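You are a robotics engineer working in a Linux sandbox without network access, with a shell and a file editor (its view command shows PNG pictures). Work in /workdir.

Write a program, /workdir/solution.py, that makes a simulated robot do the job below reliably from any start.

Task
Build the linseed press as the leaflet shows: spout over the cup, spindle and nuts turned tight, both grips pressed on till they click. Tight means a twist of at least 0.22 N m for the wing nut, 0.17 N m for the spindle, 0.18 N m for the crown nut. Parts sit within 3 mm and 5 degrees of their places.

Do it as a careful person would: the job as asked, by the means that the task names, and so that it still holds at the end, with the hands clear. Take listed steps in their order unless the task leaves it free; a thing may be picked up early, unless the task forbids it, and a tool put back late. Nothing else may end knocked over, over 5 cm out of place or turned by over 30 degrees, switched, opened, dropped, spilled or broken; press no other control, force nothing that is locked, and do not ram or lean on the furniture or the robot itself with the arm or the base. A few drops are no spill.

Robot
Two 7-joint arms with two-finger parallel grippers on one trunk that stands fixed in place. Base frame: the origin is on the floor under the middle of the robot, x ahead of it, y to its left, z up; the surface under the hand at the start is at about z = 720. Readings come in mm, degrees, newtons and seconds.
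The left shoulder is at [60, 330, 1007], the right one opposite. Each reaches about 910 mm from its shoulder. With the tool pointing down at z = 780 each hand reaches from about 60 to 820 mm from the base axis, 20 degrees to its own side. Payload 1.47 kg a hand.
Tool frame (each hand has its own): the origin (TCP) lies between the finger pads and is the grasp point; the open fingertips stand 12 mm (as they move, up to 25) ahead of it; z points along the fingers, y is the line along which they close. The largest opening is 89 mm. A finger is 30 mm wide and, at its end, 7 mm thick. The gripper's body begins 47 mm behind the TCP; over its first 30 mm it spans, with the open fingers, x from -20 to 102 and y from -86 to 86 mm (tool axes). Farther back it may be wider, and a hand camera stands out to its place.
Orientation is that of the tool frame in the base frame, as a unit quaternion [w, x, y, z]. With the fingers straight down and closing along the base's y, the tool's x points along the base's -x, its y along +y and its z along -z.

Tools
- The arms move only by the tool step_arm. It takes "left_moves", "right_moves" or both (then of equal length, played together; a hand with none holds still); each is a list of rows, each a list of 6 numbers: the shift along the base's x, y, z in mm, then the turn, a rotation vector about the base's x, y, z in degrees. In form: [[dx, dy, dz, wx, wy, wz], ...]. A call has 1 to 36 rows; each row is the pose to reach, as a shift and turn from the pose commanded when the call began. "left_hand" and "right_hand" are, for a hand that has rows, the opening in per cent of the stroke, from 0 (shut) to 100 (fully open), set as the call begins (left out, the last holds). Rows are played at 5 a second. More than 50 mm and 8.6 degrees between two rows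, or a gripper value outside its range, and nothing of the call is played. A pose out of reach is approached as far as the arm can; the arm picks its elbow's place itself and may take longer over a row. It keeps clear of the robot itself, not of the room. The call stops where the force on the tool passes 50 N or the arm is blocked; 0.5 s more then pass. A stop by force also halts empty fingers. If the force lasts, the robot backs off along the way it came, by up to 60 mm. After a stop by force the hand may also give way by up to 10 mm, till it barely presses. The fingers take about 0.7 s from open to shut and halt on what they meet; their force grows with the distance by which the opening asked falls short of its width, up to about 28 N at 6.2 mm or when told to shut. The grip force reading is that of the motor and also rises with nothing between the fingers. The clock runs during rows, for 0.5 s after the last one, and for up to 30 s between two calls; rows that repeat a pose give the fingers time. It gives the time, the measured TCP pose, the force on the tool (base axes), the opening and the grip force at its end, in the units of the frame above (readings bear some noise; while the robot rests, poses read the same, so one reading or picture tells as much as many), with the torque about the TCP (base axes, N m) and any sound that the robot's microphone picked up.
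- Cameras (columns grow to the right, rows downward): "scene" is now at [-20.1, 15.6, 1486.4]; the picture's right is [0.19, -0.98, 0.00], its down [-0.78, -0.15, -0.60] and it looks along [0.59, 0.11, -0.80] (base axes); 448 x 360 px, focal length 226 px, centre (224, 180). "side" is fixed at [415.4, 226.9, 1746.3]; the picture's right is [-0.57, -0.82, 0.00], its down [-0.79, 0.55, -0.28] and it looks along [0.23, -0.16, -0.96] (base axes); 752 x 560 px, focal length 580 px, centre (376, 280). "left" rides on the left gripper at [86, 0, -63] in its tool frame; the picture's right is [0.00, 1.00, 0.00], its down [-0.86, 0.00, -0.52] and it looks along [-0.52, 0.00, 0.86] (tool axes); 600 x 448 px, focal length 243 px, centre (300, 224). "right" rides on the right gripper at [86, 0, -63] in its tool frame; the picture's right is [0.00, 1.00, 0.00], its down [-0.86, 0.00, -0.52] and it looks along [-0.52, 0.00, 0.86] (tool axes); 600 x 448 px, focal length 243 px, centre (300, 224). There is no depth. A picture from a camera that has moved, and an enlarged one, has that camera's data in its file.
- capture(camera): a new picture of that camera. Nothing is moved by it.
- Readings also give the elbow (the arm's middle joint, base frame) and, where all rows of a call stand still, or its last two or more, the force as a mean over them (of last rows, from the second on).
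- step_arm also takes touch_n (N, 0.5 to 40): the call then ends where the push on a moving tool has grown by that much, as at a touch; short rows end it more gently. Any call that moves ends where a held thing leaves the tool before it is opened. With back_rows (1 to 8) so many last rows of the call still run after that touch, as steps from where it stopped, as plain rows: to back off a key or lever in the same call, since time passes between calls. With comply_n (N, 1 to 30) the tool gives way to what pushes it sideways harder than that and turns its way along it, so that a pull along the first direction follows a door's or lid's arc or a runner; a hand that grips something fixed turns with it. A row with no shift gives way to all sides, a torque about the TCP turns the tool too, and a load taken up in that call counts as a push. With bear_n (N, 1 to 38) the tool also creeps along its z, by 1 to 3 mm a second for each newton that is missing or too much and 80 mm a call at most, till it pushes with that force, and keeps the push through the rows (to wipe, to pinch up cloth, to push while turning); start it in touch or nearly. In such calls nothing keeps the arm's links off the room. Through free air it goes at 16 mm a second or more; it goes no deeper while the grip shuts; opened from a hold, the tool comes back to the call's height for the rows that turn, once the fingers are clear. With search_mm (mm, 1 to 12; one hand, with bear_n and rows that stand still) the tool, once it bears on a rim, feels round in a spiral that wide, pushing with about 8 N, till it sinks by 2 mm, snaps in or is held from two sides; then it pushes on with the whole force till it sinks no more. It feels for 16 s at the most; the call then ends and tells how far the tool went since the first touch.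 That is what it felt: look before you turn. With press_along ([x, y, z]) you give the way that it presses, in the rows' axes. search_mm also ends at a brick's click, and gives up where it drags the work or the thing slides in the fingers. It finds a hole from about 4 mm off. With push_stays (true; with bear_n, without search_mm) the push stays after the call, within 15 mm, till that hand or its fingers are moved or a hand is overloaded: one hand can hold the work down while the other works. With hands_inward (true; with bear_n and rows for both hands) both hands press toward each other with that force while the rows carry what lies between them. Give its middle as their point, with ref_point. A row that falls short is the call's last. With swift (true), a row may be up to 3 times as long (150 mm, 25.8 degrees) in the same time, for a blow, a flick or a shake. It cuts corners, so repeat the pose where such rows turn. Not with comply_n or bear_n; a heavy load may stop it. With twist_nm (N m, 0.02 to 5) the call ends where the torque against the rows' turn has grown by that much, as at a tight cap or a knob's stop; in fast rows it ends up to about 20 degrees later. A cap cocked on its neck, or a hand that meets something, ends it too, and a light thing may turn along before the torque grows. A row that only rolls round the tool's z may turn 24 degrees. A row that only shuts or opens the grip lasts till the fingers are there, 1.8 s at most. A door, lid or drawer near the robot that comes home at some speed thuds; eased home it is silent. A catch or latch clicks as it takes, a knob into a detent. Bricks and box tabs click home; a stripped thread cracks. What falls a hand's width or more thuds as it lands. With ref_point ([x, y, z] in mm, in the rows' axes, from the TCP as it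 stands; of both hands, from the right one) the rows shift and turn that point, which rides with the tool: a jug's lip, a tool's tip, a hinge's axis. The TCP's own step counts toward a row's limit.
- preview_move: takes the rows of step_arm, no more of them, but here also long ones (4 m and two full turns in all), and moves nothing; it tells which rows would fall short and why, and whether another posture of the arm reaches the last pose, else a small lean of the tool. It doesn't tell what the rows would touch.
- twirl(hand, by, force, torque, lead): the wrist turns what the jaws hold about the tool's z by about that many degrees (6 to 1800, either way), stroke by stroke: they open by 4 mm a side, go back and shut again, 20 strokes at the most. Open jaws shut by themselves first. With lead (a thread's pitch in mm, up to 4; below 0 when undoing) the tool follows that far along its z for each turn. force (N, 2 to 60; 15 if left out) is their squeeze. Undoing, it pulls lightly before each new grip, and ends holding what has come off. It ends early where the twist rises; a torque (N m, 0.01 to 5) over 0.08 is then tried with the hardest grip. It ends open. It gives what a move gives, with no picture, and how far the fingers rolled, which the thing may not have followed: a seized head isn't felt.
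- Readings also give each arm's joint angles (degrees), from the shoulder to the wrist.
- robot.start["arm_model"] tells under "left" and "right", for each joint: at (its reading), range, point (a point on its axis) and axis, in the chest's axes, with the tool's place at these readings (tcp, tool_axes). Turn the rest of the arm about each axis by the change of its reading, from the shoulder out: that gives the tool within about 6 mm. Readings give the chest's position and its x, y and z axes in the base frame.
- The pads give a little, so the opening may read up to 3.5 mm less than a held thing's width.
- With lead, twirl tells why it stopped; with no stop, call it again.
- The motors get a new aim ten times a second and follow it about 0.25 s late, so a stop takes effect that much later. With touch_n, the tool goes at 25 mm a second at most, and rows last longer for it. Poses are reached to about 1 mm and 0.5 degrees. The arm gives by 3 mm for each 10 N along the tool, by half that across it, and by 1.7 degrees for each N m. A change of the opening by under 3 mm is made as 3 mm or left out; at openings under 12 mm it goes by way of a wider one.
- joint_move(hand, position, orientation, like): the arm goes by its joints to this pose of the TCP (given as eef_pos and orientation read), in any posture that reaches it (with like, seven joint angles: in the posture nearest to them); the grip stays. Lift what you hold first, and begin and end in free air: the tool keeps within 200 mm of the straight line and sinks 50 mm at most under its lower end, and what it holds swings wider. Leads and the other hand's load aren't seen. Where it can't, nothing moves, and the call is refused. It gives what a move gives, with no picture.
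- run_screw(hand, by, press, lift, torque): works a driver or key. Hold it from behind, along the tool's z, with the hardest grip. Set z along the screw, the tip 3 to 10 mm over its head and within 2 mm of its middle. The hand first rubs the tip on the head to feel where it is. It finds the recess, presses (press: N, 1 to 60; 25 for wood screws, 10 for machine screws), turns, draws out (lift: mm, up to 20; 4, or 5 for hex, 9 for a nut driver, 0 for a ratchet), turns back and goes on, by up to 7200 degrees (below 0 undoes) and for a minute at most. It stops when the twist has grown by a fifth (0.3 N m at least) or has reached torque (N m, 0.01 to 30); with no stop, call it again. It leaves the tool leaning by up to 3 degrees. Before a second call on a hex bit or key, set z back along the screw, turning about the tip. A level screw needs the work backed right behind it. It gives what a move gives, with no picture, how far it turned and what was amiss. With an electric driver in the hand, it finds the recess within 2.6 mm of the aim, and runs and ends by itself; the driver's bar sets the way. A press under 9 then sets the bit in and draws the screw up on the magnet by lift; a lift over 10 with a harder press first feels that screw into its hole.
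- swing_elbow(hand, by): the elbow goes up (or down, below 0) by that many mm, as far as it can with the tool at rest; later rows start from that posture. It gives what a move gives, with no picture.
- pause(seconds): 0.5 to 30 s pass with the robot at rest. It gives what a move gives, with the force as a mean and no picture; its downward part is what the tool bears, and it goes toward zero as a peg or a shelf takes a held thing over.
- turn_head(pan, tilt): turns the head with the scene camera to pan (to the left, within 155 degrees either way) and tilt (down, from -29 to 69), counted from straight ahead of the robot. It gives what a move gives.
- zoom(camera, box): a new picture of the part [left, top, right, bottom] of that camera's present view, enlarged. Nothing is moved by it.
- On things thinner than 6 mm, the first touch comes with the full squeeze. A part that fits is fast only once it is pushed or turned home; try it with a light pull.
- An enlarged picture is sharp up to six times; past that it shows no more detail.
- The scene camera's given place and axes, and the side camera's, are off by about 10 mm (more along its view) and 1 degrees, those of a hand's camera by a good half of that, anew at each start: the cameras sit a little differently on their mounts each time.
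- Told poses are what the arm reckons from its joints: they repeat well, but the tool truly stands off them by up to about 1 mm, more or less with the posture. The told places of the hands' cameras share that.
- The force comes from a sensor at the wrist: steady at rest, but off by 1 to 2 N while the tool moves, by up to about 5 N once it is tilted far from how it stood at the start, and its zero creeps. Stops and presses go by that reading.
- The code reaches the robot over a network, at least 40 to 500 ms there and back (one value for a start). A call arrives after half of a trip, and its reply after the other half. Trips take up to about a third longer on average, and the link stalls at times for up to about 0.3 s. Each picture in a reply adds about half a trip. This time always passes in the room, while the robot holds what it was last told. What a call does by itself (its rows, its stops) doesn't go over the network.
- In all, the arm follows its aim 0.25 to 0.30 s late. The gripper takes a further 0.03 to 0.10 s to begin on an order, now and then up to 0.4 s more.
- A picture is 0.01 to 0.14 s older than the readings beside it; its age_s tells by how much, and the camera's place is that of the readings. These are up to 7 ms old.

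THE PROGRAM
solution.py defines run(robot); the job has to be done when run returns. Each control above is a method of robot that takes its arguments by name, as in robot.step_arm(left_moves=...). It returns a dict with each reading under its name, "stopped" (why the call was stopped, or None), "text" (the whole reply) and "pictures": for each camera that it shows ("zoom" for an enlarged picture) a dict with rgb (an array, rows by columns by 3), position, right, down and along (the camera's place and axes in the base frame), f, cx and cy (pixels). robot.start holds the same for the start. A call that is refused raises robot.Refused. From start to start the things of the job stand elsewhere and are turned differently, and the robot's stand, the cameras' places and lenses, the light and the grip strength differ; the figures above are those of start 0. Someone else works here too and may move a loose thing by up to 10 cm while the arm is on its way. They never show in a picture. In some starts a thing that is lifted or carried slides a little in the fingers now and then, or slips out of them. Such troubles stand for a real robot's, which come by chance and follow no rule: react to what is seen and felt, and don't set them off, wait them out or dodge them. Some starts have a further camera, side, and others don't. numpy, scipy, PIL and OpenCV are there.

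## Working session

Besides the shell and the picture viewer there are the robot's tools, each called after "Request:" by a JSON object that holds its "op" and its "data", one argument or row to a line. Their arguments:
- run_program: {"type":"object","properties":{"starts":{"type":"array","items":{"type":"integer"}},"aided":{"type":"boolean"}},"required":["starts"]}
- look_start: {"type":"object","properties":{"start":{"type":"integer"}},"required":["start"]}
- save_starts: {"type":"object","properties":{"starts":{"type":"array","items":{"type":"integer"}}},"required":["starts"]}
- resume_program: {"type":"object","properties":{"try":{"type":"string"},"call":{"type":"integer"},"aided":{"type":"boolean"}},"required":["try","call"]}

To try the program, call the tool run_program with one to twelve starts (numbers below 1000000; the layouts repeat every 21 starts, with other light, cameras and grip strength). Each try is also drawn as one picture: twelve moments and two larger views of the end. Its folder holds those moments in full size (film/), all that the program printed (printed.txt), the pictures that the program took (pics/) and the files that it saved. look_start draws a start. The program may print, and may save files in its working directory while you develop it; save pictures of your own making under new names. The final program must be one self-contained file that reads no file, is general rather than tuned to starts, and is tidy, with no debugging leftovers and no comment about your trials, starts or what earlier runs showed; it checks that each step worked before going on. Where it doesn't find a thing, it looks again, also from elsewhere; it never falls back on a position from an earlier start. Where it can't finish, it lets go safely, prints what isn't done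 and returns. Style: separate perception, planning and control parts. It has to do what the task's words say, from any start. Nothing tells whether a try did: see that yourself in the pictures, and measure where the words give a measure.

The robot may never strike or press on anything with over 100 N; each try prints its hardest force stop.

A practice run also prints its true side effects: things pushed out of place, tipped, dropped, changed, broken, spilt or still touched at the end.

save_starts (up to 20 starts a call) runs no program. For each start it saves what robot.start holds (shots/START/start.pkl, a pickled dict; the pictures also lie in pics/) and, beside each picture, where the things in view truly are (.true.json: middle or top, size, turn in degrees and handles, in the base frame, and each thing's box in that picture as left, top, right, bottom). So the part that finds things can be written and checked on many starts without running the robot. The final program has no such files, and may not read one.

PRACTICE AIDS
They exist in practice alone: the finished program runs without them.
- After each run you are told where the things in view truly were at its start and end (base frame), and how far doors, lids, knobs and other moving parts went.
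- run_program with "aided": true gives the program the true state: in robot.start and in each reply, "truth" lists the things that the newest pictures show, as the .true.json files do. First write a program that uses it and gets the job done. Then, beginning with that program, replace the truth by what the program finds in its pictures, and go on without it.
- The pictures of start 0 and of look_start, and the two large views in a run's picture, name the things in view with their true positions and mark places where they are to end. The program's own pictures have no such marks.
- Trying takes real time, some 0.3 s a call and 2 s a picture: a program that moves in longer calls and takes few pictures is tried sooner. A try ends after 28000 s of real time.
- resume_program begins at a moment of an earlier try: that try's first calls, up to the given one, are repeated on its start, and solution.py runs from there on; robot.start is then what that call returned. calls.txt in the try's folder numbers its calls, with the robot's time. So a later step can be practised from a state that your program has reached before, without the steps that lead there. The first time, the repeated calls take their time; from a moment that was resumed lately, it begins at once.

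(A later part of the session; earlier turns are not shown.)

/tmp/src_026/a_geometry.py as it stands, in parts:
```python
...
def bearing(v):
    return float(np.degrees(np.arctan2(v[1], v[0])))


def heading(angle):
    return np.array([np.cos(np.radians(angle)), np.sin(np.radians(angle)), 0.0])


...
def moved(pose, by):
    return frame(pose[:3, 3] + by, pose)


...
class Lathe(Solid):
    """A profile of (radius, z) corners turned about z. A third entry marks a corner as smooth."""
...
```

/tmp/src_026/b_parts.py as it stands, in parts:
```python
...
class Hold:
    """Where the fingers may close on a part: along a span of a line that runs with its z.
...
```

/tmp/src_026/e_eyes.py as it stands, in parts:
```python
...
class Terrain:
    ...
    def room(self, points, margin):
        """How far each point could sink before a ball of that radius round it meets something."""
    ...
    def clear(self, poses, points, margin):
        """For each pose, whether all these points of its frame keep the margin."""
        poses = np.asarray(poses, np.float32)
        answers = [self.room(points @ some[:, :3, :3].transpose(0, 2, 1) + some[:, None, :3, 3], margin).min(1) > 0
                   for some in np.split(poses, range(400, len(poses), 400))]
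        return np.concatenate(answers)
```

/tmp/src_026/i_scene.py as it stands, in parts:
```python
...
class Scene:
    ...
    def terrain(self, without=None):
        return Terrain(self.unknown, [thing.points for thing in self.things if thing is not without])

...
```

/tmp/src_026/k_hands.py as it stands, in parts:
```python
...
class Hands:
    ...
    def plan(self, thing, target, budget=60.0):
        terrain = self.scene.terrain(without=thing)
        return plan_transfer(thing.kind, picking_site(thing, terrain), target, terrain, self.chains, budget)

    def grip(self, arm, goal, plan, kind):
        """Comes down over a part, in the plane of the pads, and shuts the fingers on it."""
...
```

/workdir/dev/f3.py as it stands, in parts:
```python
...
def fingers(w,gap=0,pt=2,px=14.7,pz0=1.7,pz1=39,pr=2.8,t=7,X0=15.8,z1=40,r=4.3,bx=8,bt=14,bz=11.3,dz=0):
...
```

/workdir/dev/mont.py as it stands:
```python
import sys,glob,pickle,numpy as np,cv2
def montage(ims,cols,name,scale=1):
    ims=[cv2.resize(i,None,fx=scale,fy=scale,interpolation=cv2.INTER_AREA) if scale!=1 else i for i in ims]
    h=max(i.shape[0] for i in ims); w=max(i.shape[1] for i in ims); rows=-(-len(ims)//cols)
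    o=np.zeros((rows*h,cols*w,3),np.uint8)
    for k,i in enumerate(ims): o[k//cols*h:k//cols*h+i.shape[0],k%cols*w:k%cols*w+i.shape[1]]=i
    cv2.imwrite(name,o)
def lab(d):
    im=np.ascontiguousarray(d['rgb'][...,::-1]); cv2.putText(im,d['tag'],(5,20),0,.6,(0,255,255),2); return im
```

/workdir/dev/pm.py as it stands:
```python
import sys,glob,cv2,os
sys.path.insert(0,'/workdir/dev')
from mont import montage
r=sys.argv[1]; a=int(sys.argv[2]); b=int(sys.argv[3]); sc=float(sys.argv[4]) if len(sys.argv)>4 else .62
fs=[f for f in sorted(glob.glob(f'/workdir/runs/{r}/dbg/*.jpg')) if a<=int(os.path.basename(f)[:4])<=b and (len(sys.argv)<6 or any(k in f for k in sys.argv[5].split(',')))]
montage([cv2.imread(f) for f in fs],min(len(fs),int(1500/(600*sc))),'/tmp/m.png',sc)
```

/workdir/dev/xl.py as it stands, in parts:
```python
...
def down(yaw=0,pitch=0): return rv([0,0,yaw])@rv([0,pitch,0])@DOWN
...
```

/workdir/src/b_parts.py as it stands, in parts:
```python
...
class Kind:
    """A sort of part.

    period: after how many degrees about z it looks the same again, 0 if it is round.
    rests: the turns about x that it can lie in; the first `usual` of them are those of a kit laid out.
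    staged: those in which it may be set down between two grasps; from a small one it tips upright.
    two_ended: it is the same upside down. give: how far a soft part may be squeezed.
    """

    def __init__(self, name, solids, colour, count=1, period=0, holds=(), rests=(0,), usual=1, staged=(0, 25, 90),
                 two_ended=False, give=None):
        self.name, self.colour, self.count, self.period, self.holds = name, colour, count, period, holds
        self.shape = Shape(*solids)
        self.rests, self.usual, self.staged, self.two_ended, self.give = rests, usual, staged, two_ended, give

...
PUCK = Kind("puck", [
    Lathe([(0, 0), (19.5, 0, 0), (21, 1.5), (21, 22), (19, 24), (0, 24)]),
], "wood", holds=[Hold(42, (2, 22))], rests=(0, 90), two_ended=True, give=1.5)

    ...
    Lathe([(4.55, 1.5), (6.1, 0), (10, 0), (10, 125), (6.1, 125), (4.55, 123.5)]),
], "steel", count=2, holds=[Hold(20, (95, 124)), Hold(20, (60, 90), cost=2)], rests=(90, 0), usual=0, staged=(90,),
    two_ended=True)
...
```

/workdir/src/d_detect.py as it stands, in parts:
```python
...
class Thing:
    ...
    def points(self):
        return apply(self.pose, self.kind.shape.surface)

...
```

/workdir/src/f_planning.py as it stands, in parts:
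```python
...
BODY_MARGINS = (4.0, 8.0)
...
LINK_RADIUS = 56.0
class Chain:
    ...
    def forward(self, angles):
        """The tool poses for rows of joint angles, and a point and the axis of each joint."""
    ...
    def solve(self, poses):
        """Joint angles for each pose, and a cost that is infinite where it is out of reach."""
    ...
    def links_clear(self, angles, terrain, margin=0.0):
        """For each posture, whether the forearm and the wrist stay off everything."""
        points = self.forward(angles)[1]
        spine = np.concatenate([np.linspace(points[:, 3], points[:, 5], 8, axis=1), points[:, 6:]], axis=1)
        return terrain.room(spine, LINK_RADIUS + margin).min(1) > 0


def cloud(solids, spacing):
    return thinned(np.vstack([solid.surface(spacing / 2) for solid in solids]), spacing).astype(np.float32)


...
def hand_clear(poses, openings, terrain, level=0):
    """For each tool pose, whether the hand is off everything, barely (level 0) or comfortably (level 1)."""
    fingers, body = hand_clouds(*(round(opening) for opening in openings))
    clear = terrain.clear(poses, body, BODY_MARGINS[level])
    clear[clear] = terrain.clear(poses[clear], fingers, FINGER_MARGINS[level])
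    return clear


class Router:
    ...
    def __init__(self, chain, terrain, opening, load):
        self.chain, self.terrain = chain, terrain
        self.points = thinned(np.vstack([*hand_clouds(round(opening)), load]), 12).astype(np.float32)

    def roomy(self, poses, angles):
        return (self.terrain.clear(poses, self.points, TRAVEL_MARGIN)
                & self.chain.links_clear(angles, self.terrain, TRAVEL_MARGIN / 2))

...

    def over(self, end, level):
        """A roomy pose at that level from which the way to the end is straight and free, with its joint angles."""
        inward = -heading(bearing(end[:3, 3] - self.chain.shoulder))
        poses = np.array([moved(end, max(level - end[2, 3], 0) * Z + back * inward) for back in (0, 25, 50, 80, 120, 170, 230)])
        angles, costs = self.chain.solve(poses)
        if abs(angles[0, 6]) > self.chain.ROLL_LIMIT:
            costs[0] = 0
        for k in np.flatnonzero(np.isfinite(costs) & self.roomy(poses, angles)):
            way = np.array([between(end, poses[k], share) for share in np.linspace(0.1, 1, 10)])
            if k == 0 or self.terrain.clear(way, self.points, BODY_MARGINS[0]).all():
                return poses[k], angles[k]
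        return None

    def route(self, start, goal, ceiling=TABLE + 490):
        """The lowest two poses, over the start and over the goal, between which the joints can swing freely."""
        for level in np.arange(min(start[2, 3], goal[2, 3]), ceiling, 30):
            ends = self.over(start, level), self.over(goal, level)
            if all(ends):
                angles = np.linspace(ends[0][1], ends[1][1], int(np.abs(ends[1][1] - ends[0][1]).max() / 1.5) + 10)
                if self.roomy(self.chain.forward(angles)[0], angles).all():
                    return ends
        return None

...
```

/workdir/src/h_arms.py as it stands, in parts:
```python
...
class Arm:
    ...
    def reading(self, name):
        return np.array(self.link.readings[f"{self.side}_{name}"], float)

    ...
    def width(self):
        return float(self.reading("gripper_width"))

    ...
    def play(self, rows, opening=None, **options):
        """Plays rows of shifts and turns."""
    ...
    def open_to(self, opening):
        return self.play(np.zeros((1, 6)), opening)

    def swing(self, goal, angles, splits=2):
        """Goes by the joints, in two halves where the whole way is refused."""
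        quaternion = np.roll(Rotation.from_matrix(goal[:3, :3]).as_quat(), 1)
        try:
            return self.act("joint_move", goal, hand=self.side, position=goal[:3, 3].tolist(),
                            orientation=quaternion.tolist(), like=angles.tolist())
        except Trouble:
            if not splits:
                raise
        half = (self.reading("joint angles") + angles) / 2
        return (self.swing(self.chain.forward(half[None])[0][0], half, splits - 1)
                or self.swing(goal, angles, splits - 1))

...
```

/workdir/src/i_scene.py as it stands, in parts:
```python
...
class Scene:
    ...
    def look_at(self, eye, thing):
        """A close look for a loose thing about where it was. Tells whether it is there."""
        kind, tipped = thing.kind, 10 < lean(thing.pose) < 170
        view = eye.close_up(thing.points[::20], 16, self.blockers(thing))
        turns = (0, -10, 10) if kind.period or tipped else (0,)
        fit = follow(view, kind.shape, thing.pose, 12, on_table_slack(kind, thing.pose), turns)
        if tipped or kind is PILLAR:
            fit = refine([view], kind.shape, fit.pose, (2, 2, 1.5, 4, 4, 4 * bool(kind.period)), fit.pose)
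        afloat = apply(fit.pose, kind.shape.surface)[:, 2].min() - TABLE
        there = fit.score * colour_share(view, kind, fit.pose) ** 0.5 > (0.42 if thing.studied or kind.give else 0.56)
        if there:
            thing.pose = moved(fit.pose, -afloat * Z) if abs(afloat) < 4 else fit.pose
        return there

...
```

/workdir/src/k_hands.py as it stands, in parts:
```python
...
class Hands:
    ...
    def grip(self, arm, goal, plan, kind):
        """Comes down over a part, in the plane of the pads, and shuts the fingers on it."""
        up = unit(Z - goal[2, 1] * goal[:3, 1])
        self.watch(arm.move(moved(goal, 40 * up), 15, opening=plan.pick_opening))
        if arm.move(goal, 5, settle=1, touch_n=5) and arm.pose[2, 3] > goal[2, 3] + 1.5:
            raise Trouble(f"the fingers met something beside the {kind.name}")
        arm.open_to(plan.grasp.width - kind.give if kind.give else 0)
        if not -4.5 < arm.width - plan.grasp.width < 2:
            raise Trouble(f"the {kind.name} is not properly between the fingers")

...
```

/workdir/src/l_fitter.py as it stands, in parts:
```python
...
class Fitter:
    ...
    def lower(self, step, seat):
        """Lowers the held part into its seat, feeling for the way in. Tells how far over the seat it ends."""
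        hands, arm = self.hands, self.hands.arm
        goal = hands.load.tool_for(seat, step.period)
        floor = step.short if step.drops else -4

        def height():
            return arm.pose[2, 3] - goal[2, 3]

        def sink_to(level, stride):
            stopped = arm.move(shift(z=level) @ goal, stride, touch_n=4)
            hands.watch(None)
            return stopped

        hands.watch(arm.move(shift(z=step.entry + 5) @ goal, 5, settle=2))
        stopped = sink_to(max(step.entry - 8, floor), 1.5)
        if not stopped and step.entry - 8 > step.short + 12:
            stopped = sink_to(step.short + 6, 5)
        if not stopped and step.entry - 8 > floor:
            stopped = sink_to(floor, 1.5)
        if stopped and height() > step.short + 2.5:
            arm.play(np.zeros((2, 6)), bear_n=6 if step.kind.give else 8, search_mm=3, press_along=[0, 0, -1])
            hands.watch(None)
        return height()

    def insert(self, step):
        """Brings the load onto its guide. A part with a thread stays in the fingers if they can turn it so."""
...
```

View /tmp/m.png

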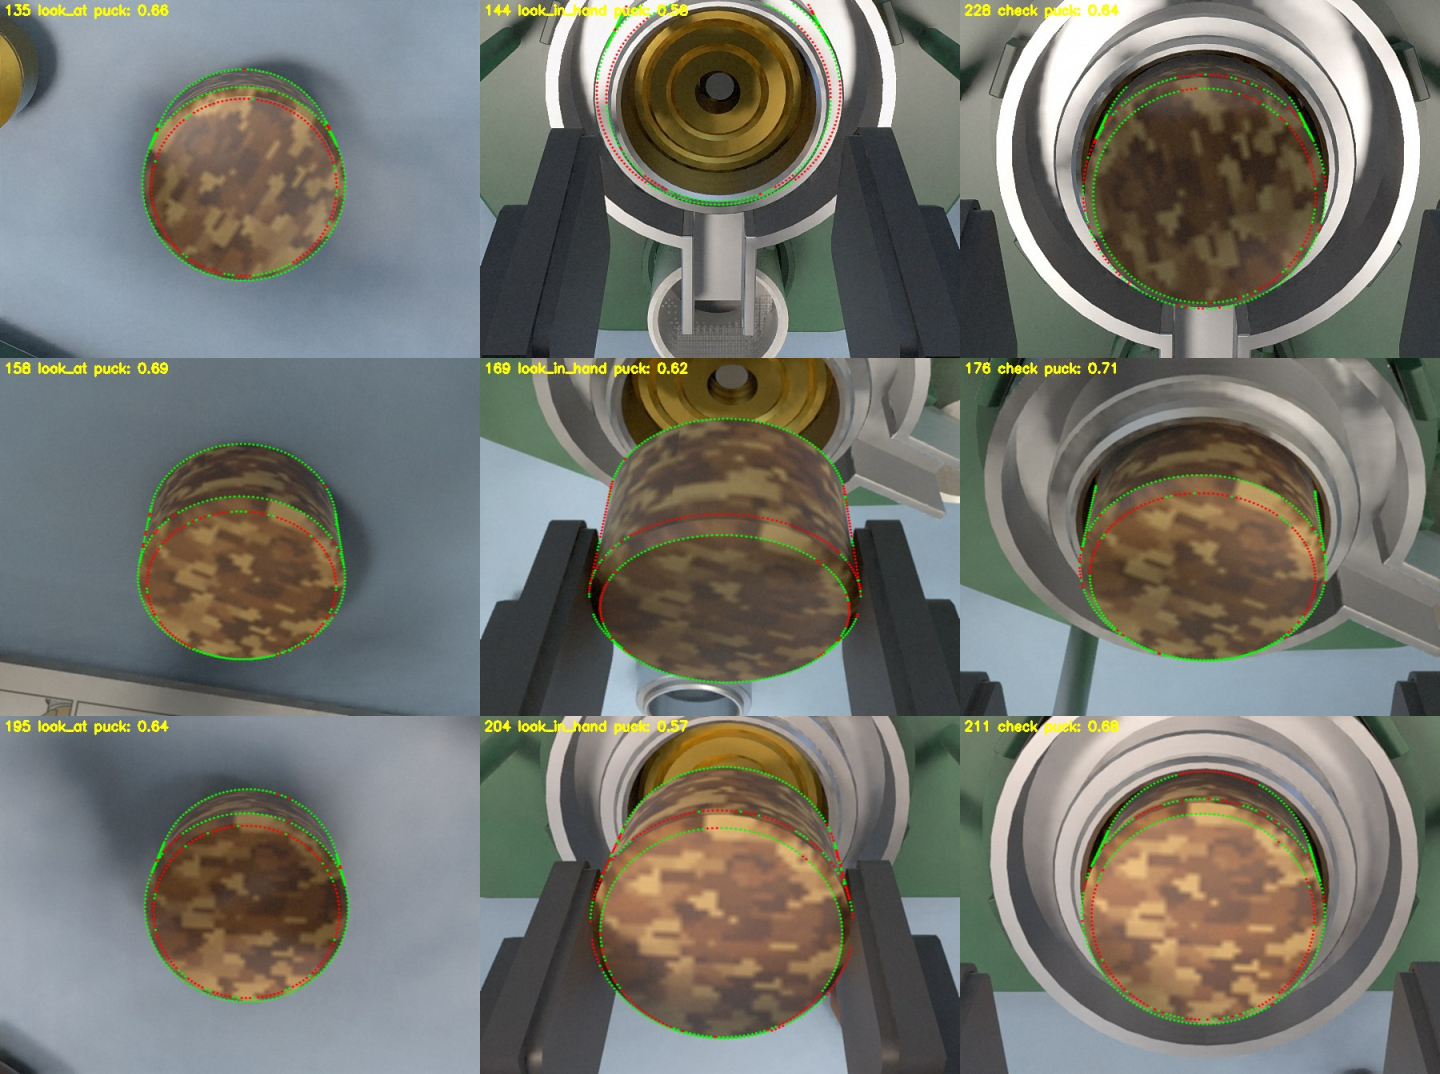

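```bash
cd /workdir && grep -h "hand': 45.6" runs/027_start*/log.txt | sed -E 's/.* w /w /' | tr '\n' ';'; echo; grep -h -A9 "look_at puck" runs/014_start5/log.txt | grep "hand': 0" | sed -E 's/.* w /w /'; N=16 W=200 ./lg 027_start7 262 285 'FIT|TROU|LOWER|HINT|STOCK'; N=16 W=200 ./lg 027_start1 245 300 'FIT|TROU|LOWER|HINT|STOCK'; python3 dev/pm.py 027_start7 272 299 .6 piston
```

```text
w 41.1 gf 1.2   ;w 41.1 gf 1.3   ;w 41.0 gf 1.1 [16, 25, 0, 124, 0, 32, 0] STOP in row 1 (left hand): the held thing left the tool;  ;w 40.8 gf 0.1   ;w 41.1 gf 0.5   ;w 41.0 gf 0.7 [13, 64, 0, 56, 0, 50, -2] STOP in row 1 (right hand): the held thing left the tool;  ;w 41.2 gf 2.1 [12, 51, 1, 79, -8, 41, -147] STOP in row 1 (left hand): the held thing left the tool;  ;w 41.6 gf 0.9   ;w 41.6 gf 1.7   ;w 41.2 gf 2.0 [24, 67, 0, 51, -2, 52, 11] STOP in row 1 (left hand): the held thing left the tool;  ;w 41.3 gf 0.5   ;w 41.2 gf 1.8   ;
[266] FIT look_at_press base 0.82 n=717 at [599.8 42.1 720.9] d [0.7 -2.2 0.4] w [0. 0. 0.4]
[268] FIT look_in_hand piston 0.84 n=429 at [601.6 42. 858.] d [-0.3 0.2 0.8] w [-0. -0.1 -0.]
[269] FIT line_up ring 0.81 n=983 at [601.8 44.1 814.3] d [-0. 2.2 -0.9] w [0. 0. 0.]
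[273] LOWER -0.9 (short 0.0)
[276] FIT check piston 0.70 n=369 at [601.5 44.2 812.8] d [-0.3 0.2 -1.7] w [-0.5 -0.2 0.]
[284] FIT identify piston spot [601.75 44.13 814.5] 0.78 n=340 mid [601.31 44.42 830.63] lean 1
[284] TROUBLE the piston does not sit in its place
[249] FIT look_at_press base 0.86 n=670 at [562.2 45.2 721.4] d [0.7 -0.1 0.9] w [0. 0. 0.7]
[251] FIT look_in_hand piston 0.82 n=427 at [564.4 44. 857.9] d [0.2 -0. 0.8] w [-0.8 0. 0.]
[252] FIT line_up ring 0.83 n=1084 at [564.8 45.2 814.3] d [0.2 1.1 -1.3] w [0. 0. 0.]
[256] LOWER -1.7 (short 0.0)
[259] FIT check piston 0.80 n=286 at [564.8 46. 813.2] d [0.1 0.8 -1.3] w [-0.1 0.3 0.]
[266] FIT identify piston spot [564.85 45.24 814.49] 0.77 n=372 mid [564.3 45.76 830.27] lean 1
[266] TROUBLE the piston does not sit in its place
[274] FIT identify piston spot [564.62 44.18 815.82] 0.76 n=370 mid [564.47 45.68 830.37] lean 1
[275] FIT check piston 0.85 n=257 at [565.6 45.1 813.1] d [1.1 0.9 -2.7] w [0. 0.2 0.]
[281] FIT identify piston spot [564.62 44.18 815.82] 0.74 n=357 mid [564.52 45.78 830.45] lean 1
[281] TROUBLE the piston does not sit in its place
[289] FIT identify piston spot [564.62 44.18 815.82] 0.76 n=363 mid [564.39 45.91 830.43] lean 1
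[290] FIT check piston 0.86 n=260 at [565.6 45.4 813.4] d [1.1 1.2 -2.5] w [0.2 0.2 -0.]
[293] FIT look_at pillar 0.98 n=381 at [681.1 -202.2 732.8] d [2. -1.1 4.1] w [0. 0. 0.]
[293] FIT look_at pillar 0.98 n=381 at [681.1 -202.1 732.8] d [0. 0. -0.] w [0. -0. 0.]
[300] FIT look_at_press base 0.88 n=607 at [562.3 46. 721.1] d [0. 0.8 0.6] w [0. 0. 0.]
```

View /tmp/m.png

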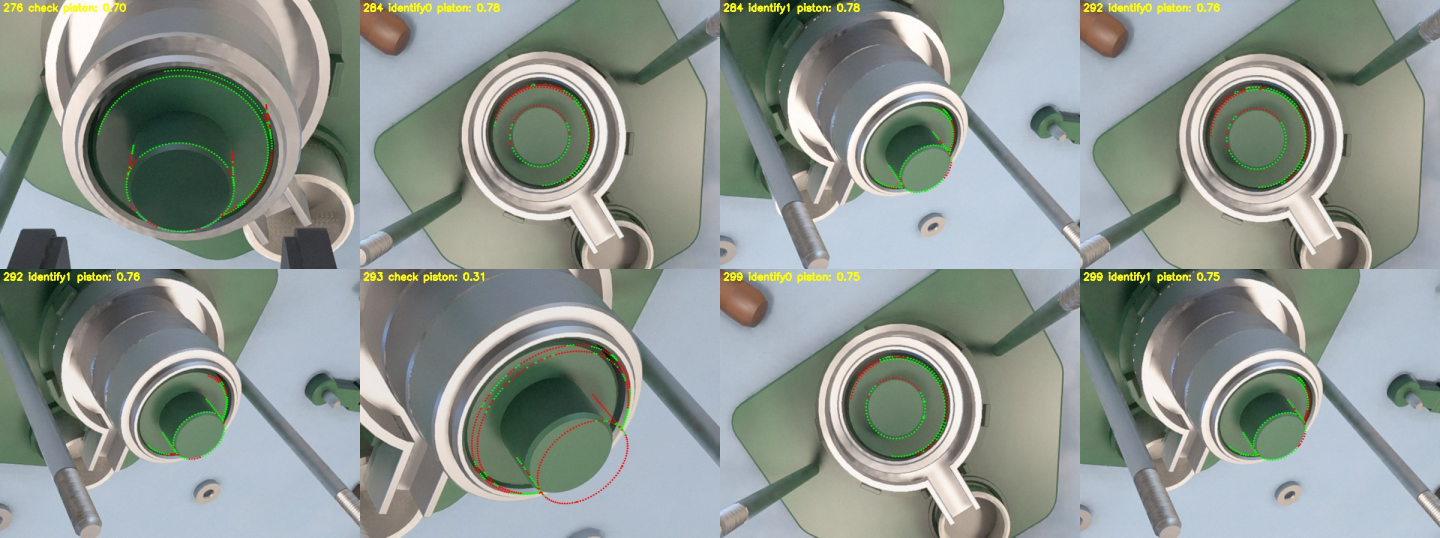

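```bash
cd /workdir && for r in 014_start5 014_start2 014_start1; do awk '/STEP 4/{on=1} /STEP 5/{on=0} on && /hand.: 0/' runs/$r/log.txt | sed -E 's/.* w /w /' | head -2; done; grep -h -B1 "TROUBLE the.*slipped" runs/027_start*/log.txt | grep -v "^--" | sed -E "s/\[ +/[/g; s/  +/ /g" | cut -c1-230; N=50 W=200 ./lg 027_start8 244 305 | grep -v "0. 0. 0.\] ->"
```

```text
w 37.6   
w 34.3   
w 32.0   
w 34.9   
[134] 162.3 step_arm l 6x[0. 0. 55. 0. 0. 0.] -> [651.8, 297.5, 787.5] F [0.0, 0.1, -0.1] w 47.4 [3, 36, 0, 97, 0, 47, 3] STOP in row 5 (left hand): the held thing left the tool; 
[134] TROUBLE the ring slipped out of the fingers
[224] 295.3 step_arm r 6x[0. 0. 55. 0. 0. 0.] -> [755.7, -269.0, 823.2] F [0.3, 0.0, -0.1] w 0.0 [5, 57, 0, 54, 0, 69, 5] STOP in row 6 (right hand): the held thing left the tool; 
[224] TROUBLE the piston slipped out of the fingers
[96] 156.2 step_arm r 6x[0. 0. 55. 0. 0. 0.] -> [250.9, 194.2, 801.5] F [-0.3, 0.0, 0.2] w 0.0 [67, 29, 3, 107, -2, 44, -4] STOP in row 6 (right hand): the held thing left the tool; 
[96] TROUBLE the plate slipped out of the fingers
[562] 1074.7 step_arm r 6x[0. 0. 55. 0. 0. 0.] -> [720.0, -144.0, 805.5] F [1.2, 0.3, 0.7] M [-0.05, 0.14, 0.02] w 0.0 [15, 61, 0, 50, 2, 74, 25] STOP in row 6 (right hand): the held thing left the tool; 
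[562] TROUBLE the spindle slipped out of the fingers
[54] 72.0 step_arm l 6x[0. 0. 55. 0. 0. 0.] -> [449.9, 271.8, 804.0] F [0.2, -0.5, 0.2] w 0.0 [11, 3, -2, 144, 0, 33, -6] STOP in row 6 (left hand): the held thing left the tool; 
[54] TROUBLE the cup slipped out of the fingers
[110] 155.6 step_arm l 5x[0. 0. 150. 0. 0. 0.] -> [564.5, 204.6, 949.4] F [0.0, -0.1, -0.2] w 34.8 heard: thud
[110] TROUBLE the plate slipped out of the fingers
[155] 219.8 joint_move l {'position': [570.3, 212.2, 801.0]} -> [567.2, 218.7, 802.2] F [0.1, 0.1, 0.1] w 0.0 [13, 23, 0, 116, 0, 41, 0] STOP (left hand): the held thing left the tool; 
[155] TROUBLE the ring slipped out of the fingers
[256] 467.4 step_arm r 8x[0. 0. 71.28 0. 0. 0. ] -> [676.7, -229.8, 906.5] F [0.7, -0.1, 0.3] w 0.0 [8, 33, 1, 81, -1, 65, -5] STOP in row 5 (right hand): the held thing left the tool; 
[256] TROUBLE the pillar slipped out of the fingers
[244] 447.3 s l 1x[0. 0. 0.] {hand: 36.0} -> [563.9 175.5 864.0] F [-0.2 -0.2 0.3] w 32.4 gf 0.0 
[245] 449.0 s l 4x[0. 0. 40.] -> [563.8 175.3 904.2] F [-0.3 -0.6 0.3] w 32.4 
[246] FIT check pillar 0.91 n=450 at [569.8 173.9 736.1] d [0.2 0.4 1.4] w [-0.1 -0.2 0.]
[246] =========== STEP 9 pillar cpu 41 wall 573
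[246] PLAN pillar 0.1s (right 1.1 lean 0 0 tcp [0.0 0.0 131.0] w 20 from [675.0 -229.0 729.0] to [573.0 37.0 735.0] 0 36.0 32.0)
[247] 451.1 s l 2x[-47.8 14.65 0.] -> [516.4 190.2 903.5] F [-0.6 -0.1 0.2] w 32.4 
[248] 453.4 J l {position: [337.7 480.0 1083.5]} -> [337.6 479.9 1083.6] F [-0.5 -0.3 0.4] w 32.4 [-36 -45 0 140 11 71 -38] 
[249] 455.0 s r 1x[0. 0. 0.] {hand: 100.0} -> [337.7 -479.7 1083.4] F [0.7 0.2 0.0] w 88.9 gf 0.1 
[250] 457.8 J r {position: [675.3 -228.8 930.9]} -> [675.6 -228.6 930.6] F [0.7 0.1 -0.2] w 88.9 [9 32 1 79 -1 69 -5] 
[252] FIT look_at pillar 0.96 n=356 at [676.9 -229.6 732.6] d [1.6 -0.8 3.5] w [0. 0. 0.]
[252] FIT look_at pillar 0.96 n=356 at [677. -229.6 732.4] d [-0. -0. -0.2] w [0. -0.1 -0.]
[253] 461.2 s r 2x[1.48 -0.85 -28. 0.04 -0.08 0.] {hand: 40.5} -> [676.8 -230.0 903.0] F [0.4 -0.3 0.1] w 35.5 gf 0.1 
[254] 464.2 s r 10x[-0. 0.01 -40.] {touch_n: 5} -> [676.9 -229.5 862.9] F [0.6 0.1 0.5] w 35.5 
[255] 465.7 s r 1x[0. 0. 0.] {hand: 0.0} -> [677.0 -229.5 863.2] F [0.6 0.2 0.6] w 19.5 gf 27.8 
[256] 467.4 s r 8x[0. 0. 71.28] -> [676.7 -229.8 906.5] F [0.7 -0.1 0.3] w 0.0 [8 33 1 81 -1 65 -5] STOP the held thing left the tool; 
[256] TROUBLE the pillar slipped out of the fingers
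[257] 469.0 s r 1x[0. 0. 0.] {hand: 15.8} -> [676.5 -229.9 906.3] F [0.4 -0.1 0.2] w 14.0 gf 0.1 
[258] 470.7 s r 4x[0. 0. 35.] -> [676.4 -229.8 941.3] F [0.3 0.0 -0.3] w 14.0 
[259] 472.6 J r {position: [614.5 -230.1 1013.5]} -> [614.2 -230.2 1013.5] F [0.5 0.2 0.1] w 14.0 [12 4 -1 110 -5 48 14] 
[261] 475.9 s r 1x[0. 0. 0.] {hand: 100.0} -> [614.2 -230.4 1013.2] F [0.5 0.0 0.2] w 88.9 gf 0.1 
[265] TAKE_STOCK {pillar: 1}
[265] HINTS [[520.0 -334.0 720.0] [658.0 -342.0 720.0] [534.0 -414.0 720.0] [673.0 -229.0 771.0] [484.0 -366.0 720.0]]
[266] 481.9 J r {position: [457.9 -334.3 980.6]} -> [458.6 -333.8 980.7] F [0.8 0.1 0.2] w 88.9 [0 -27 0 146 0 43 -1] 
[269] 487.3 J r {position: [577.4 -334.3 902.4]} -> [577.6 -333.7 902.6] F [1.2 -0.1 -0.4] M [-0.02 0.21 0.0] w 88.9 [0 29 0 86 0 85 0] 
[271] FIT identify pillar spot [520.21 -334.26 720.] NONE
[272] 496.2 J r {position: [596.1 -342.2 900.6]} -> [596.4 -342.2 900.8] F [0.7 0.0 0.0] w 88.9 [-1 7 0 127 1 28 -2] 
[275] 500.8 J r {position: [671.1 -249.8 886.0]} -> [670.8 -249.8 885.6] F [0.9 0.2 0.3] w 88.9 [19 46 -2 65 -26 85 -2] 
[277] FIT identify pillar spot [658.45 -342.2 720.] 0.59 n=359 mid [663.61 -371.65 733.85] lean 89
[277] PLAN pillar 0.8s (right 15.0 lean 31 60 tcp [-19.0 0.0 112.0] w 20 from [664.0 -434.0 735.0] to [573.0 37.0 735.0] 0 36.0 32.0)
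[278] 511.0 J r {position: [663.1 -321.4 806.6]} -> [669.0 -324.9 824.8] F [-2.4 -5.0 24.4] M [1.08 -0.47 -0.03] w 88.9 [11 38 -2 89 -33 60 120] 
[280] FIT look_at pillar 0.59 n=174 at [658.1 -309.6 732.6] d [-5.5 -0.5 -0.1] w [-0. 0. -0.6]
[280] FIT look_at pillar 0.60 n=174 at [658.1 -309.8 734.] d [-0. -0.2 -0.1] w [1.3 0. 0.]
[281] 514.5 s r 2x[-5.04 -1.12 -17.33 1.35 0.01 -0.53] {hand: 40.5} -> [659.9 -321.5 791.7] F [2.4 0.2 1.4] M [-0.01 0.32 -0.16] w 36.3 gf 0.6 
[282] 517.4 s r 10x[-0. -0. -40.] {touch_n: 5} -> [658.0 -322.8 749.7] F [0.8 0.2 0.3] w 35.9 
[283] 518.8 s r 1x[0. 0. 0.] {hand: 0.0} -> [658.0 -322.6 749.5] F [0.7 0.2 0.7] w 12.1 gf 27.5 
[283] TROUBLE the pillar is not properly between the fingers
[284] 520.1 s r 1x[0. 0. 0.] {hand: 29.4} -> [658.1 -322.6 749.5] F [0.6 0.2 0.2] w 26.5 gf 0.0 
[285] 521.9 s r 4x[0. 0. 35.] -> [657.7 -322.9 784.2] F [0.7 -0.2 0.1] w 26.5 
[286] 523.1 s r 1x[0. 0. 30.] -> [657.7 -322.2 812.8] F [0.9 -0.1 0.2] w 26.5 
[287] 526.7 J r {position: [595.8 -372.3 1013.5]} -> [595.6 -372.4 1013.4] F [0.9 0.2 0.2] w 26.5 [-6 -1 1 117 2 47 -6] 
[289] 529.7 s r 1x[0. 0. 0.] {hand: 100.0} -> [595.8 -372.3 1013.3] F [1.0 0.0 0.2] M [-0.01 0.16 -0.01] w 88.9 gf 0.0 
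[293] TAKE_STOCK {pillar: 1}
```

```bash
cd /workdir && python3 - <<'E'
import glob,cv2,sys
sys.path.insert(0,'/workdir/dev')
from mont import montage
r='/workdir/runs/027_start8'
ps=sorted(glob.glob(r+'/pics/*.png')); print([p[-14:] for p in ps[-22:]])
g=[f for f in sorted(glob.glob(r+'/dbg/*.jpg')) if int(f.split('/')[-1][:4])>=252]
print([f.split('/')[-1] for f in g])
ims=[cv2.imread(f) for f in g]
f=cv2.imread(r+'/film.png')[600:]
montage([cv2.resize(i,(600,448)) for i in ims[:9]]+[cv2.resize(f[:,:640],(600,448)),cv2.resize(f[:,640:],(600,448))],4,'/tmp/m.png',.62)
E
```

```text
['s/266_zoom.png', 's/275_zoom.png', 's/277_zoom.png', 's/278_zoom.png', 's/285_zoom.png', 's/292_zoom.png', 's/303_zoom.png', 's/304_zoom.png', 's/305_zoom.png', 's/306_zoom.png', 's/309_zoom.png', 's/312_zoom.png', 's/315_zoom.png', 's/319_zoom.png', 's/322_zoom.png', 's/333_zoom.png', 's/334_zoom.png', 's/335_zoom.png', 's/336_zoom.png', 's/339_zoom.png', 's/343_zoom.png', 's/346_zoom.png']
['0252_look_at_pillar.jpg', '0271_identify0_pillar.jpg', '0271_identify1_pillar.jpg', '0277_identify0_pillar.jpg', '0277_identify1_pillar.jpg', '0280_look_at_pillar.jpg', '0300_identify0_pillar.jpg', '0300_identify1_pillar.jpg', '0303_look_at_pillar.jpg']
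```

View /tmp/m.png

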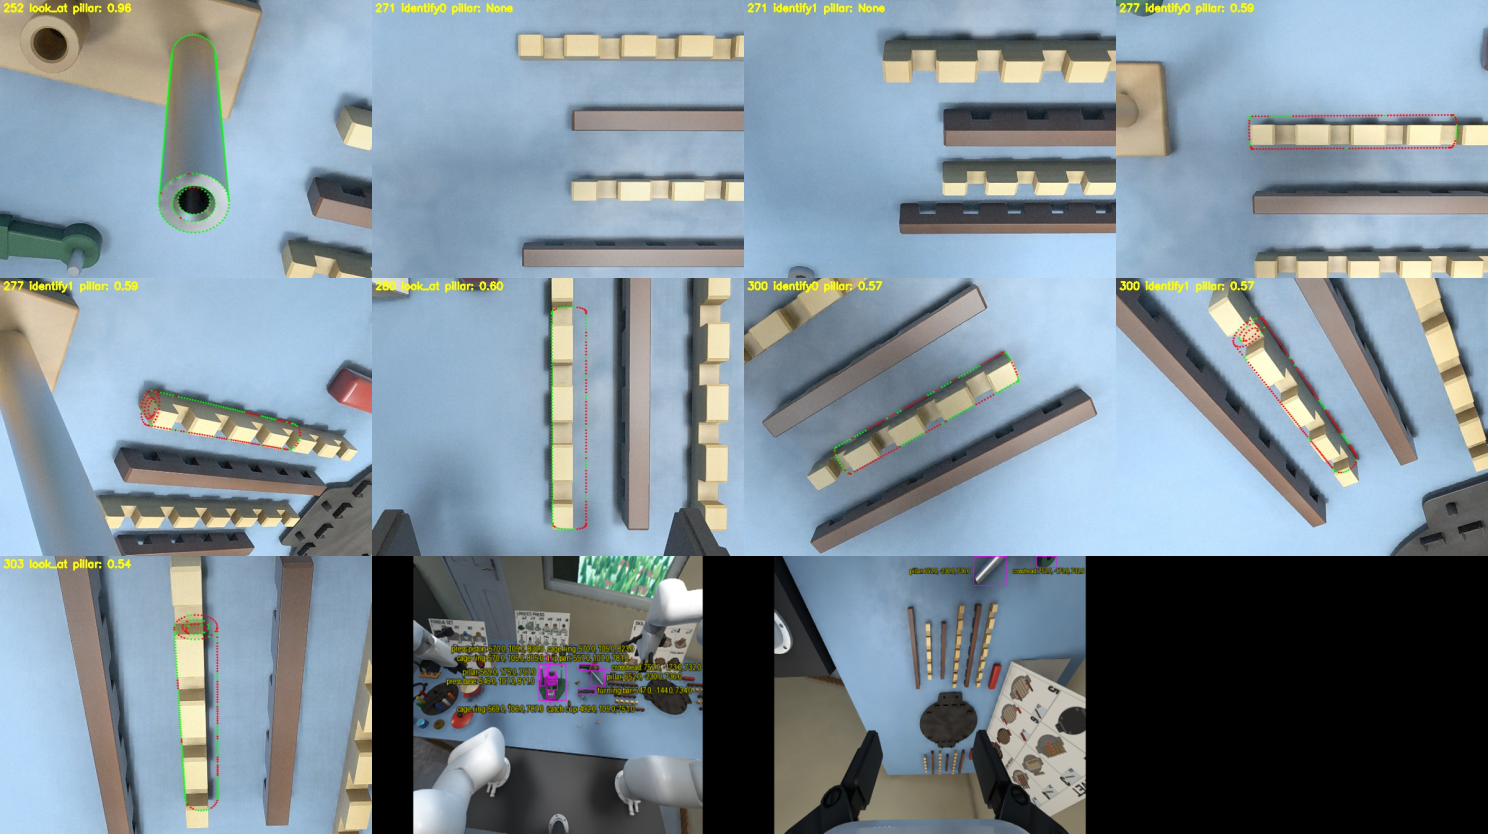

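```bash
cd /workdir && for a in "1 64 90" "5 109 128" "6 111 130" "9 274 292" "4 826 850"; do set -- $a; echo "== $1"; N=11 W=180 ./lg 027_start$1 $2 $3 'FIT (look_at |identify)|TROU|STOP|HINT|STOCK|hand: 0|PLAN'; done; echo; N=22 W=150 ./lg 027_start4 640 905 'TIGHTEN|STEP|heard|check'; python3 dev/pm.py 027_start1 66 70 1 pan
```

```text
== 1
[64] PLAN pan 0.7s (left 8.1 lean 0 0 tcp [0.0 0.0 20.0] w 84 from [719.0 244.0 721.0] to [563.0 45.0 771.0] 0 88.8 88.8)
[69] FIT look_at pan 0.78 n=752 at [719. 244.3 721.] d [-0.3 0.1 -0.1] w [0. 0. 0.1]
[71] 78.8 s l 10x[-0. -0. -40.] {touch_n: 5} -> [718.4 244.3 749.5] F [-0.1 0.4 0.6] w 88.7 [8 54 -1 73 1 54 62] STOP touch; the commanded pose now lies on the rows line as far alo
[71] TROUBLE the fingers met something beside the pan
[80] TAKE_STOCK {pan: 1}
[80] HINTS [[673.0 299.0 720.0] [605.0 115.0 735.0]]
[86] FIT identify pan spot [673.45 298.83 720.] 0.78 n=956 mid [672.99 298.63 727.86] lean 2
[86] PLAN pan 0.4s (left 8.5 lean 2 0 tcp [0.0 0.0 20.0] w 84 from [684.0 302.0 719.0] to [563.0 45.0 771.0] 0 88.8 88.8)
[89] FIT look_at pan 0.62 n=755 at [683.6 302.4 720.] d [-0.6 0.1 0.8] w [0. -0. -0.2]
== 5
[111] FIT look_at plate 0.90 n=912 at [700.6 390.6 721.8] d [0.5 0.7 0.2] w [0. 0. 0.]
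[114] 166.8 s l 1x[0. 0. 0.] {hand: 0.0} -> [700.6 390.9 747.1] F [-0.5 -0.3 0.5] w 0.0 gf 17.8 
[114] TROUBLE the plate is not properly between the fingers
[123] TAKE_STOCK {plate: 1}
[123] HINTS [[646.0 400.0 720.0]]
== 6
[113] FIT look_at ring 0.78 n=1233 at [411.7 326.8 722.5] d [0.3 1.3 -3.4] w [0. 0. 0.]
[116] 174.6 s l 1x[0. 0. 0.] {hand: 0.0} -> [412.0 326.9 751.9] F [0.2 -0.3 0.0] w 0.0 gf 21.4 
[116] TROUBLE the ring is not properly between the fingers
[125] TAKE_STOCK {ring: 1}
[125] HINTS [[369.0 299.0 720.0] [202.0 613.0 720.0] [204.0 34.0 720.0] [359.0 514.0 720.0] [345.0 591.0 720.0]]
== 9
[276] FIT look_at crosshead 0.84 n=425 at [651. -190.7 720.5] d [1. -0.6 -0.2] w [0. 0. -0.]
[279] 458.0 s r 1x[0. 0. 0.] {hand: 0.0} -> [651.0 -191.2 748.2] F [0.9 -0.2 0.4] w 18.0 gf 27.5 
[279] TROUBLE the crosshead is not properly between the fingers
[288] TAKE_STOCK {crosshead: 1}
[288] HINTS [[654.0 -161.0 720.0]]
== 4
[826] 1602.6 s r 1x[0. 0. 0.] {hand: 0.0} -> [781.0 -166.6 748.8] F [0.6 0.3 2.2] M [-0.11 0.16 -0.06] w 21.2 gf 27.3 
[829] TROUBLE the grip has to be sought
[838] TAKE_STOCK {grip: 1}
[838] HINTS [[743.0 -178.0 720.0] [659.0 -459.0 720.0] [613.0 -461.0 720.0] [523.0 -484.0 720.0] [569.0 -468.0 720.0]]
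[844] FIT identify grip spot [742.93 -178.36 720.] 0.85 n=336 mid [743.46 -178.15 730.14] lean 84

[667] TIGHTEN 0.33
[670] FIT check spindle 0.61 n=246 at [562.2 -55.3 848.4] d [0.3 -1.5 2.3] w [0.3 -0.7 -0.]
[670] =========== STEP 16 bar cpu 54 wall 2423
[698] FIT check bar 0.75 n=488 at [562.1 -54.9 916.2] d [-0. -0.4 0.6] w [-0.3 0.1 0.]
[698] =========== STEP 17 crown nut cpu 56 wall 2489
[775] TIGHTEN 0.35
[778] FIT check crown nut 0.85 n=263 at [562.1 -55.4 928.9] d [0.5 -1.2 0.6] w [0.1 2.9 -0.]
[778] =========== STEP 18 grip cpu 57 wall 2939
[817] 1585.3 s r 2x[-0.04 -0.04 -2.5] -> [612.0 -38.1 986.5] F [-1.8 0.0 12.3] M [-0.15 0.31 0.0] w 0.0 heard: snap
[820] FIT check grip 0.86 n=325 at [611.9 -38.5 928.] d [0.3 -1. 1.4] w [0.2 -0.1 -0.]
[820] =========== STEP 19 grip cpu 61 wall 3033
[898] 1727.3 s r 2x[-0.2 -0.28 -2.5] -> [512.8 -71.0 986.5] F [-1.4 -0.6 9.5] M [-0.16 0.31 0.01] w 0.0 heard: snap
[901] FIT check grip 0.93 n=325 at [512.9 -70.8 928.5] d [1. 0.2 2.5] w [0.1 -0.1 0.]
```

```bash
cd /workdir && cp -r src /tmp/src_027 && cat > dev/ed.py <<'E'
import os
os.chdir('/workdir')
def sub(f, a, b, n=1):
    import glob
    f = glob.glob(f'src/{f}*.py')[0] if '/' not in f else f
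    s = open(f).read(); assert s.count(a) >= 1, (f, a); assert n != 1 or s.count(a) == 1, ('many', f, a)
    open(f, 'w').write(s.replace(a, b))
def between(f, a, b, new):
    import glob
    f = glob.glob(f'src/{f}*.py')[0] if '/' not in f else f
    s = open(f).read(); i = s.index(a); j = s.index(b, i + 1) if b else len(s)
    open(f, 'w').write(s[:i] + new + s[j:])
E
python3 - <<'E'
exec(open('/workdir/dev/ed.py').read())
between('f_', '        points = self.forward(angles)[1]\n        spine', '\n\ndef cloud', '''        _, points, axes = self.forward(angles)
        elbow, wrist, flange = points[:, 3], points[:, 5], points[:, 6]
        bulge = [wrist + length * axes[:, 4] + 36 * axes[:, 5] for length in (0, 45, 90, 135)]
        spine = np.stack([*np.linspace(elbow, wrist - 10 * axes[:, 5], 9), *bulge, (wrist + flange) / 2, flange], axis=1)
        return terrain.room(spine, LINK_RADIUS + margin).min(1) > 0
''')
between('f_', '    def over(self', '    def route(', '''    def over(self, end, level):
        """A roomy pose at that level from which the way to the end is straight and free, with its joint angles."""
        inward, rise = -heading(bearing(end[:3, 3] - self.chain.shoulder)), max(level - end[2, 3], 0)
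        backs = np.array([0, 12, 25, 50, 80, 120, 170, 230])
        poses = np.array([moved(end, rise * Z + back * inward) for back in backs])
        angles, costs = self.chain.solve(poses)
        if abs(angles[0, 6]) > self.chain.ROLL_LIMIT:
            costs[0] = 0
        for k in np.flatnonzero(np.isfinite(costs) & (backs <= 1.5 * rise) & self.roomy(poses, angles)):
            if k == 0:
                return poses[k], angles[k]
            way = np.array([between(end, poses[k], share) for share in np.linspace(0, 1, int((rise + backs[k]) / 4))[2:]])
            if (hand_clear(way, (self.opening,), self.terrain).all() and self.terrain.clear(way, self.points, BODY_MARGINS[0]).all()
                    and self.chain.links_clear(np.linspace(self.chain.solve([end])[0][0], angles[k], 10), self.terrain).all()):
                return poses[k], angles[k]
        return None

''')
sub('f_', 'self.chain, self.terrain = chain, terrain', 'self.chain, self.terrain, self.opening = chain, terrain, opening')
sub('b_', 'Lathe([(0, 0), (19.5, 0, 0), (21, 1.5), (21, 22), (19, 24), (0, 24)]),\n], "wood", holds=[Hold(42, (2, 22))], rests=(0, 90), two_ended=True, give=1.5)',
    'Lathe([(0, 0), (19.7, 0, 0), (20.8, 1.2), (20.8, 22.8), (19.7, 24), (0, 24)]),\n], "wood", holds=[Hold(41.6, (2, 22))], rests=(0, 90), two_ended=True, soft=True)')
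sub('b_', 'two_ended: it is the same upside down. give: how far a soft part may be squeezed.', 'two_ended: it is the same upside down. soft: it bears only a light grip.')
sub('b_', 'two_ended=False, give=None', 'two_ended=False, soft=False')
sub('b_', 'self.two_ended, self.give = rests, usual, staged, two_ended, give', 'self.two_ended, self.soft = rests, usual, staged, two_ended, soft')
sub('b_', 'usual=0, staged=(90,),', 'usual=0, staged=(0, 90),')
sub('i_', 'thing.studied or kind.give', 'thing.studied or kind.soft')
sub('l_', 'step.kind.give', 'step.kind.soft')
sub('k_', '''        arm.open_to(plan.grasp.width - kind.give if kind.give else 0)
        if not -4.5 < arm.width - plan.grasp.width < 2:
''', '''        held = arm.pinch(plan.grasp.width) if kind.soft else arm.shut_on(plan.grasp.width)
        if not held:
''')
sub('h_', '''    def swing(self''', '''    def shut_on(self, width):
        """Shuts the fingers. Tells whether they have met something of that width."""
        self.open_to(0)
        return -4.5 < self.width - width < 2

    def pinch(self, width):
        """Takes something soft of that width with a few newtons. Tells whether it is felt."""
        for squeeze in (2.0, 3.0, 4.0):
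            self.play(np.zeros((3, 6)), width - squeeze)
            if self.reading("gripper_force") > 1.8:
                return self.width - width < 2
            self.open_to(width + 4)
        return False

    def swing(self''')
E
./mk '{"until":0}'; for s in 1 2 5 8 10; do N=8 W=130 ./lg 027_start$s 60 130 'look_in_hand pan|line_up base|LOWER' | sed -n 1,12p | grep -A2 "hand pan" | cut -c1-110; done
```

```text
[99] FIT look_in_hand pan 0.82 n=869 at [561.4 45.3 796.8] d [-0.1 -0. -0.] w [1.6 -0.7 -0.1]
[100] FIT line_up base 0.82 n=475 at [561.2 45.2 720.] d [0.2 -0. 1.] w [0. 0. 0.1]
[102] LOWER 2.6 (short 2)
[80] FIT look_in_hand pan 0.82 n=912 at [645. 23.8 800.8] d [-0. 0. 1.9] w [-0.1 -0.1 0.1]
[81] FIT line_up base 0.85 n=503 at [644.8 23.4 721.4] d [-0.4 -0.6 0.3] w [0. 0. 0.7]
[83] LOWER 4.1 (short 2)
[101] FIT look_in_hand pan 0.81 n=879 at [592.5 43.4 797.7] d [-0.3 -0.2 1.4] w [-0. -0.1 0.1]
[102] FIT line_up base 0.84 n=480 at [592.5 42.8 720.] d [-0.4 -0.7 1.] w [0. 0. 0.]
[104] LOWER 4.2 (short 2)
[79] FIT look_in_hand pan 0.82 n=907 at [570.2 105.7 800.5] d [-0.2 0.1 2.3] w [-0.1 -0.3 0.1]
[80] FIT line_up base 0.82 n=484 at [569.8 106. 721.3] d [-0.7 0.4 0.5] w [0. 0. 0.1]
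[83] LOWER 4.7 (short 2)
[79] FIT look_in_hand pan 0.85 n=884 at [610.5 -59.1 798.3] d [-0.1 -0.1 1.4] w [0.1 0. 0.]
[80] FIT line_up base 0.88 n=468 at [610.1 -60.9 720.7] d [-0.3 -1.2 1.3] w [0. 0. -0.4]
[82] LOWER 3.0 (short 2)
```

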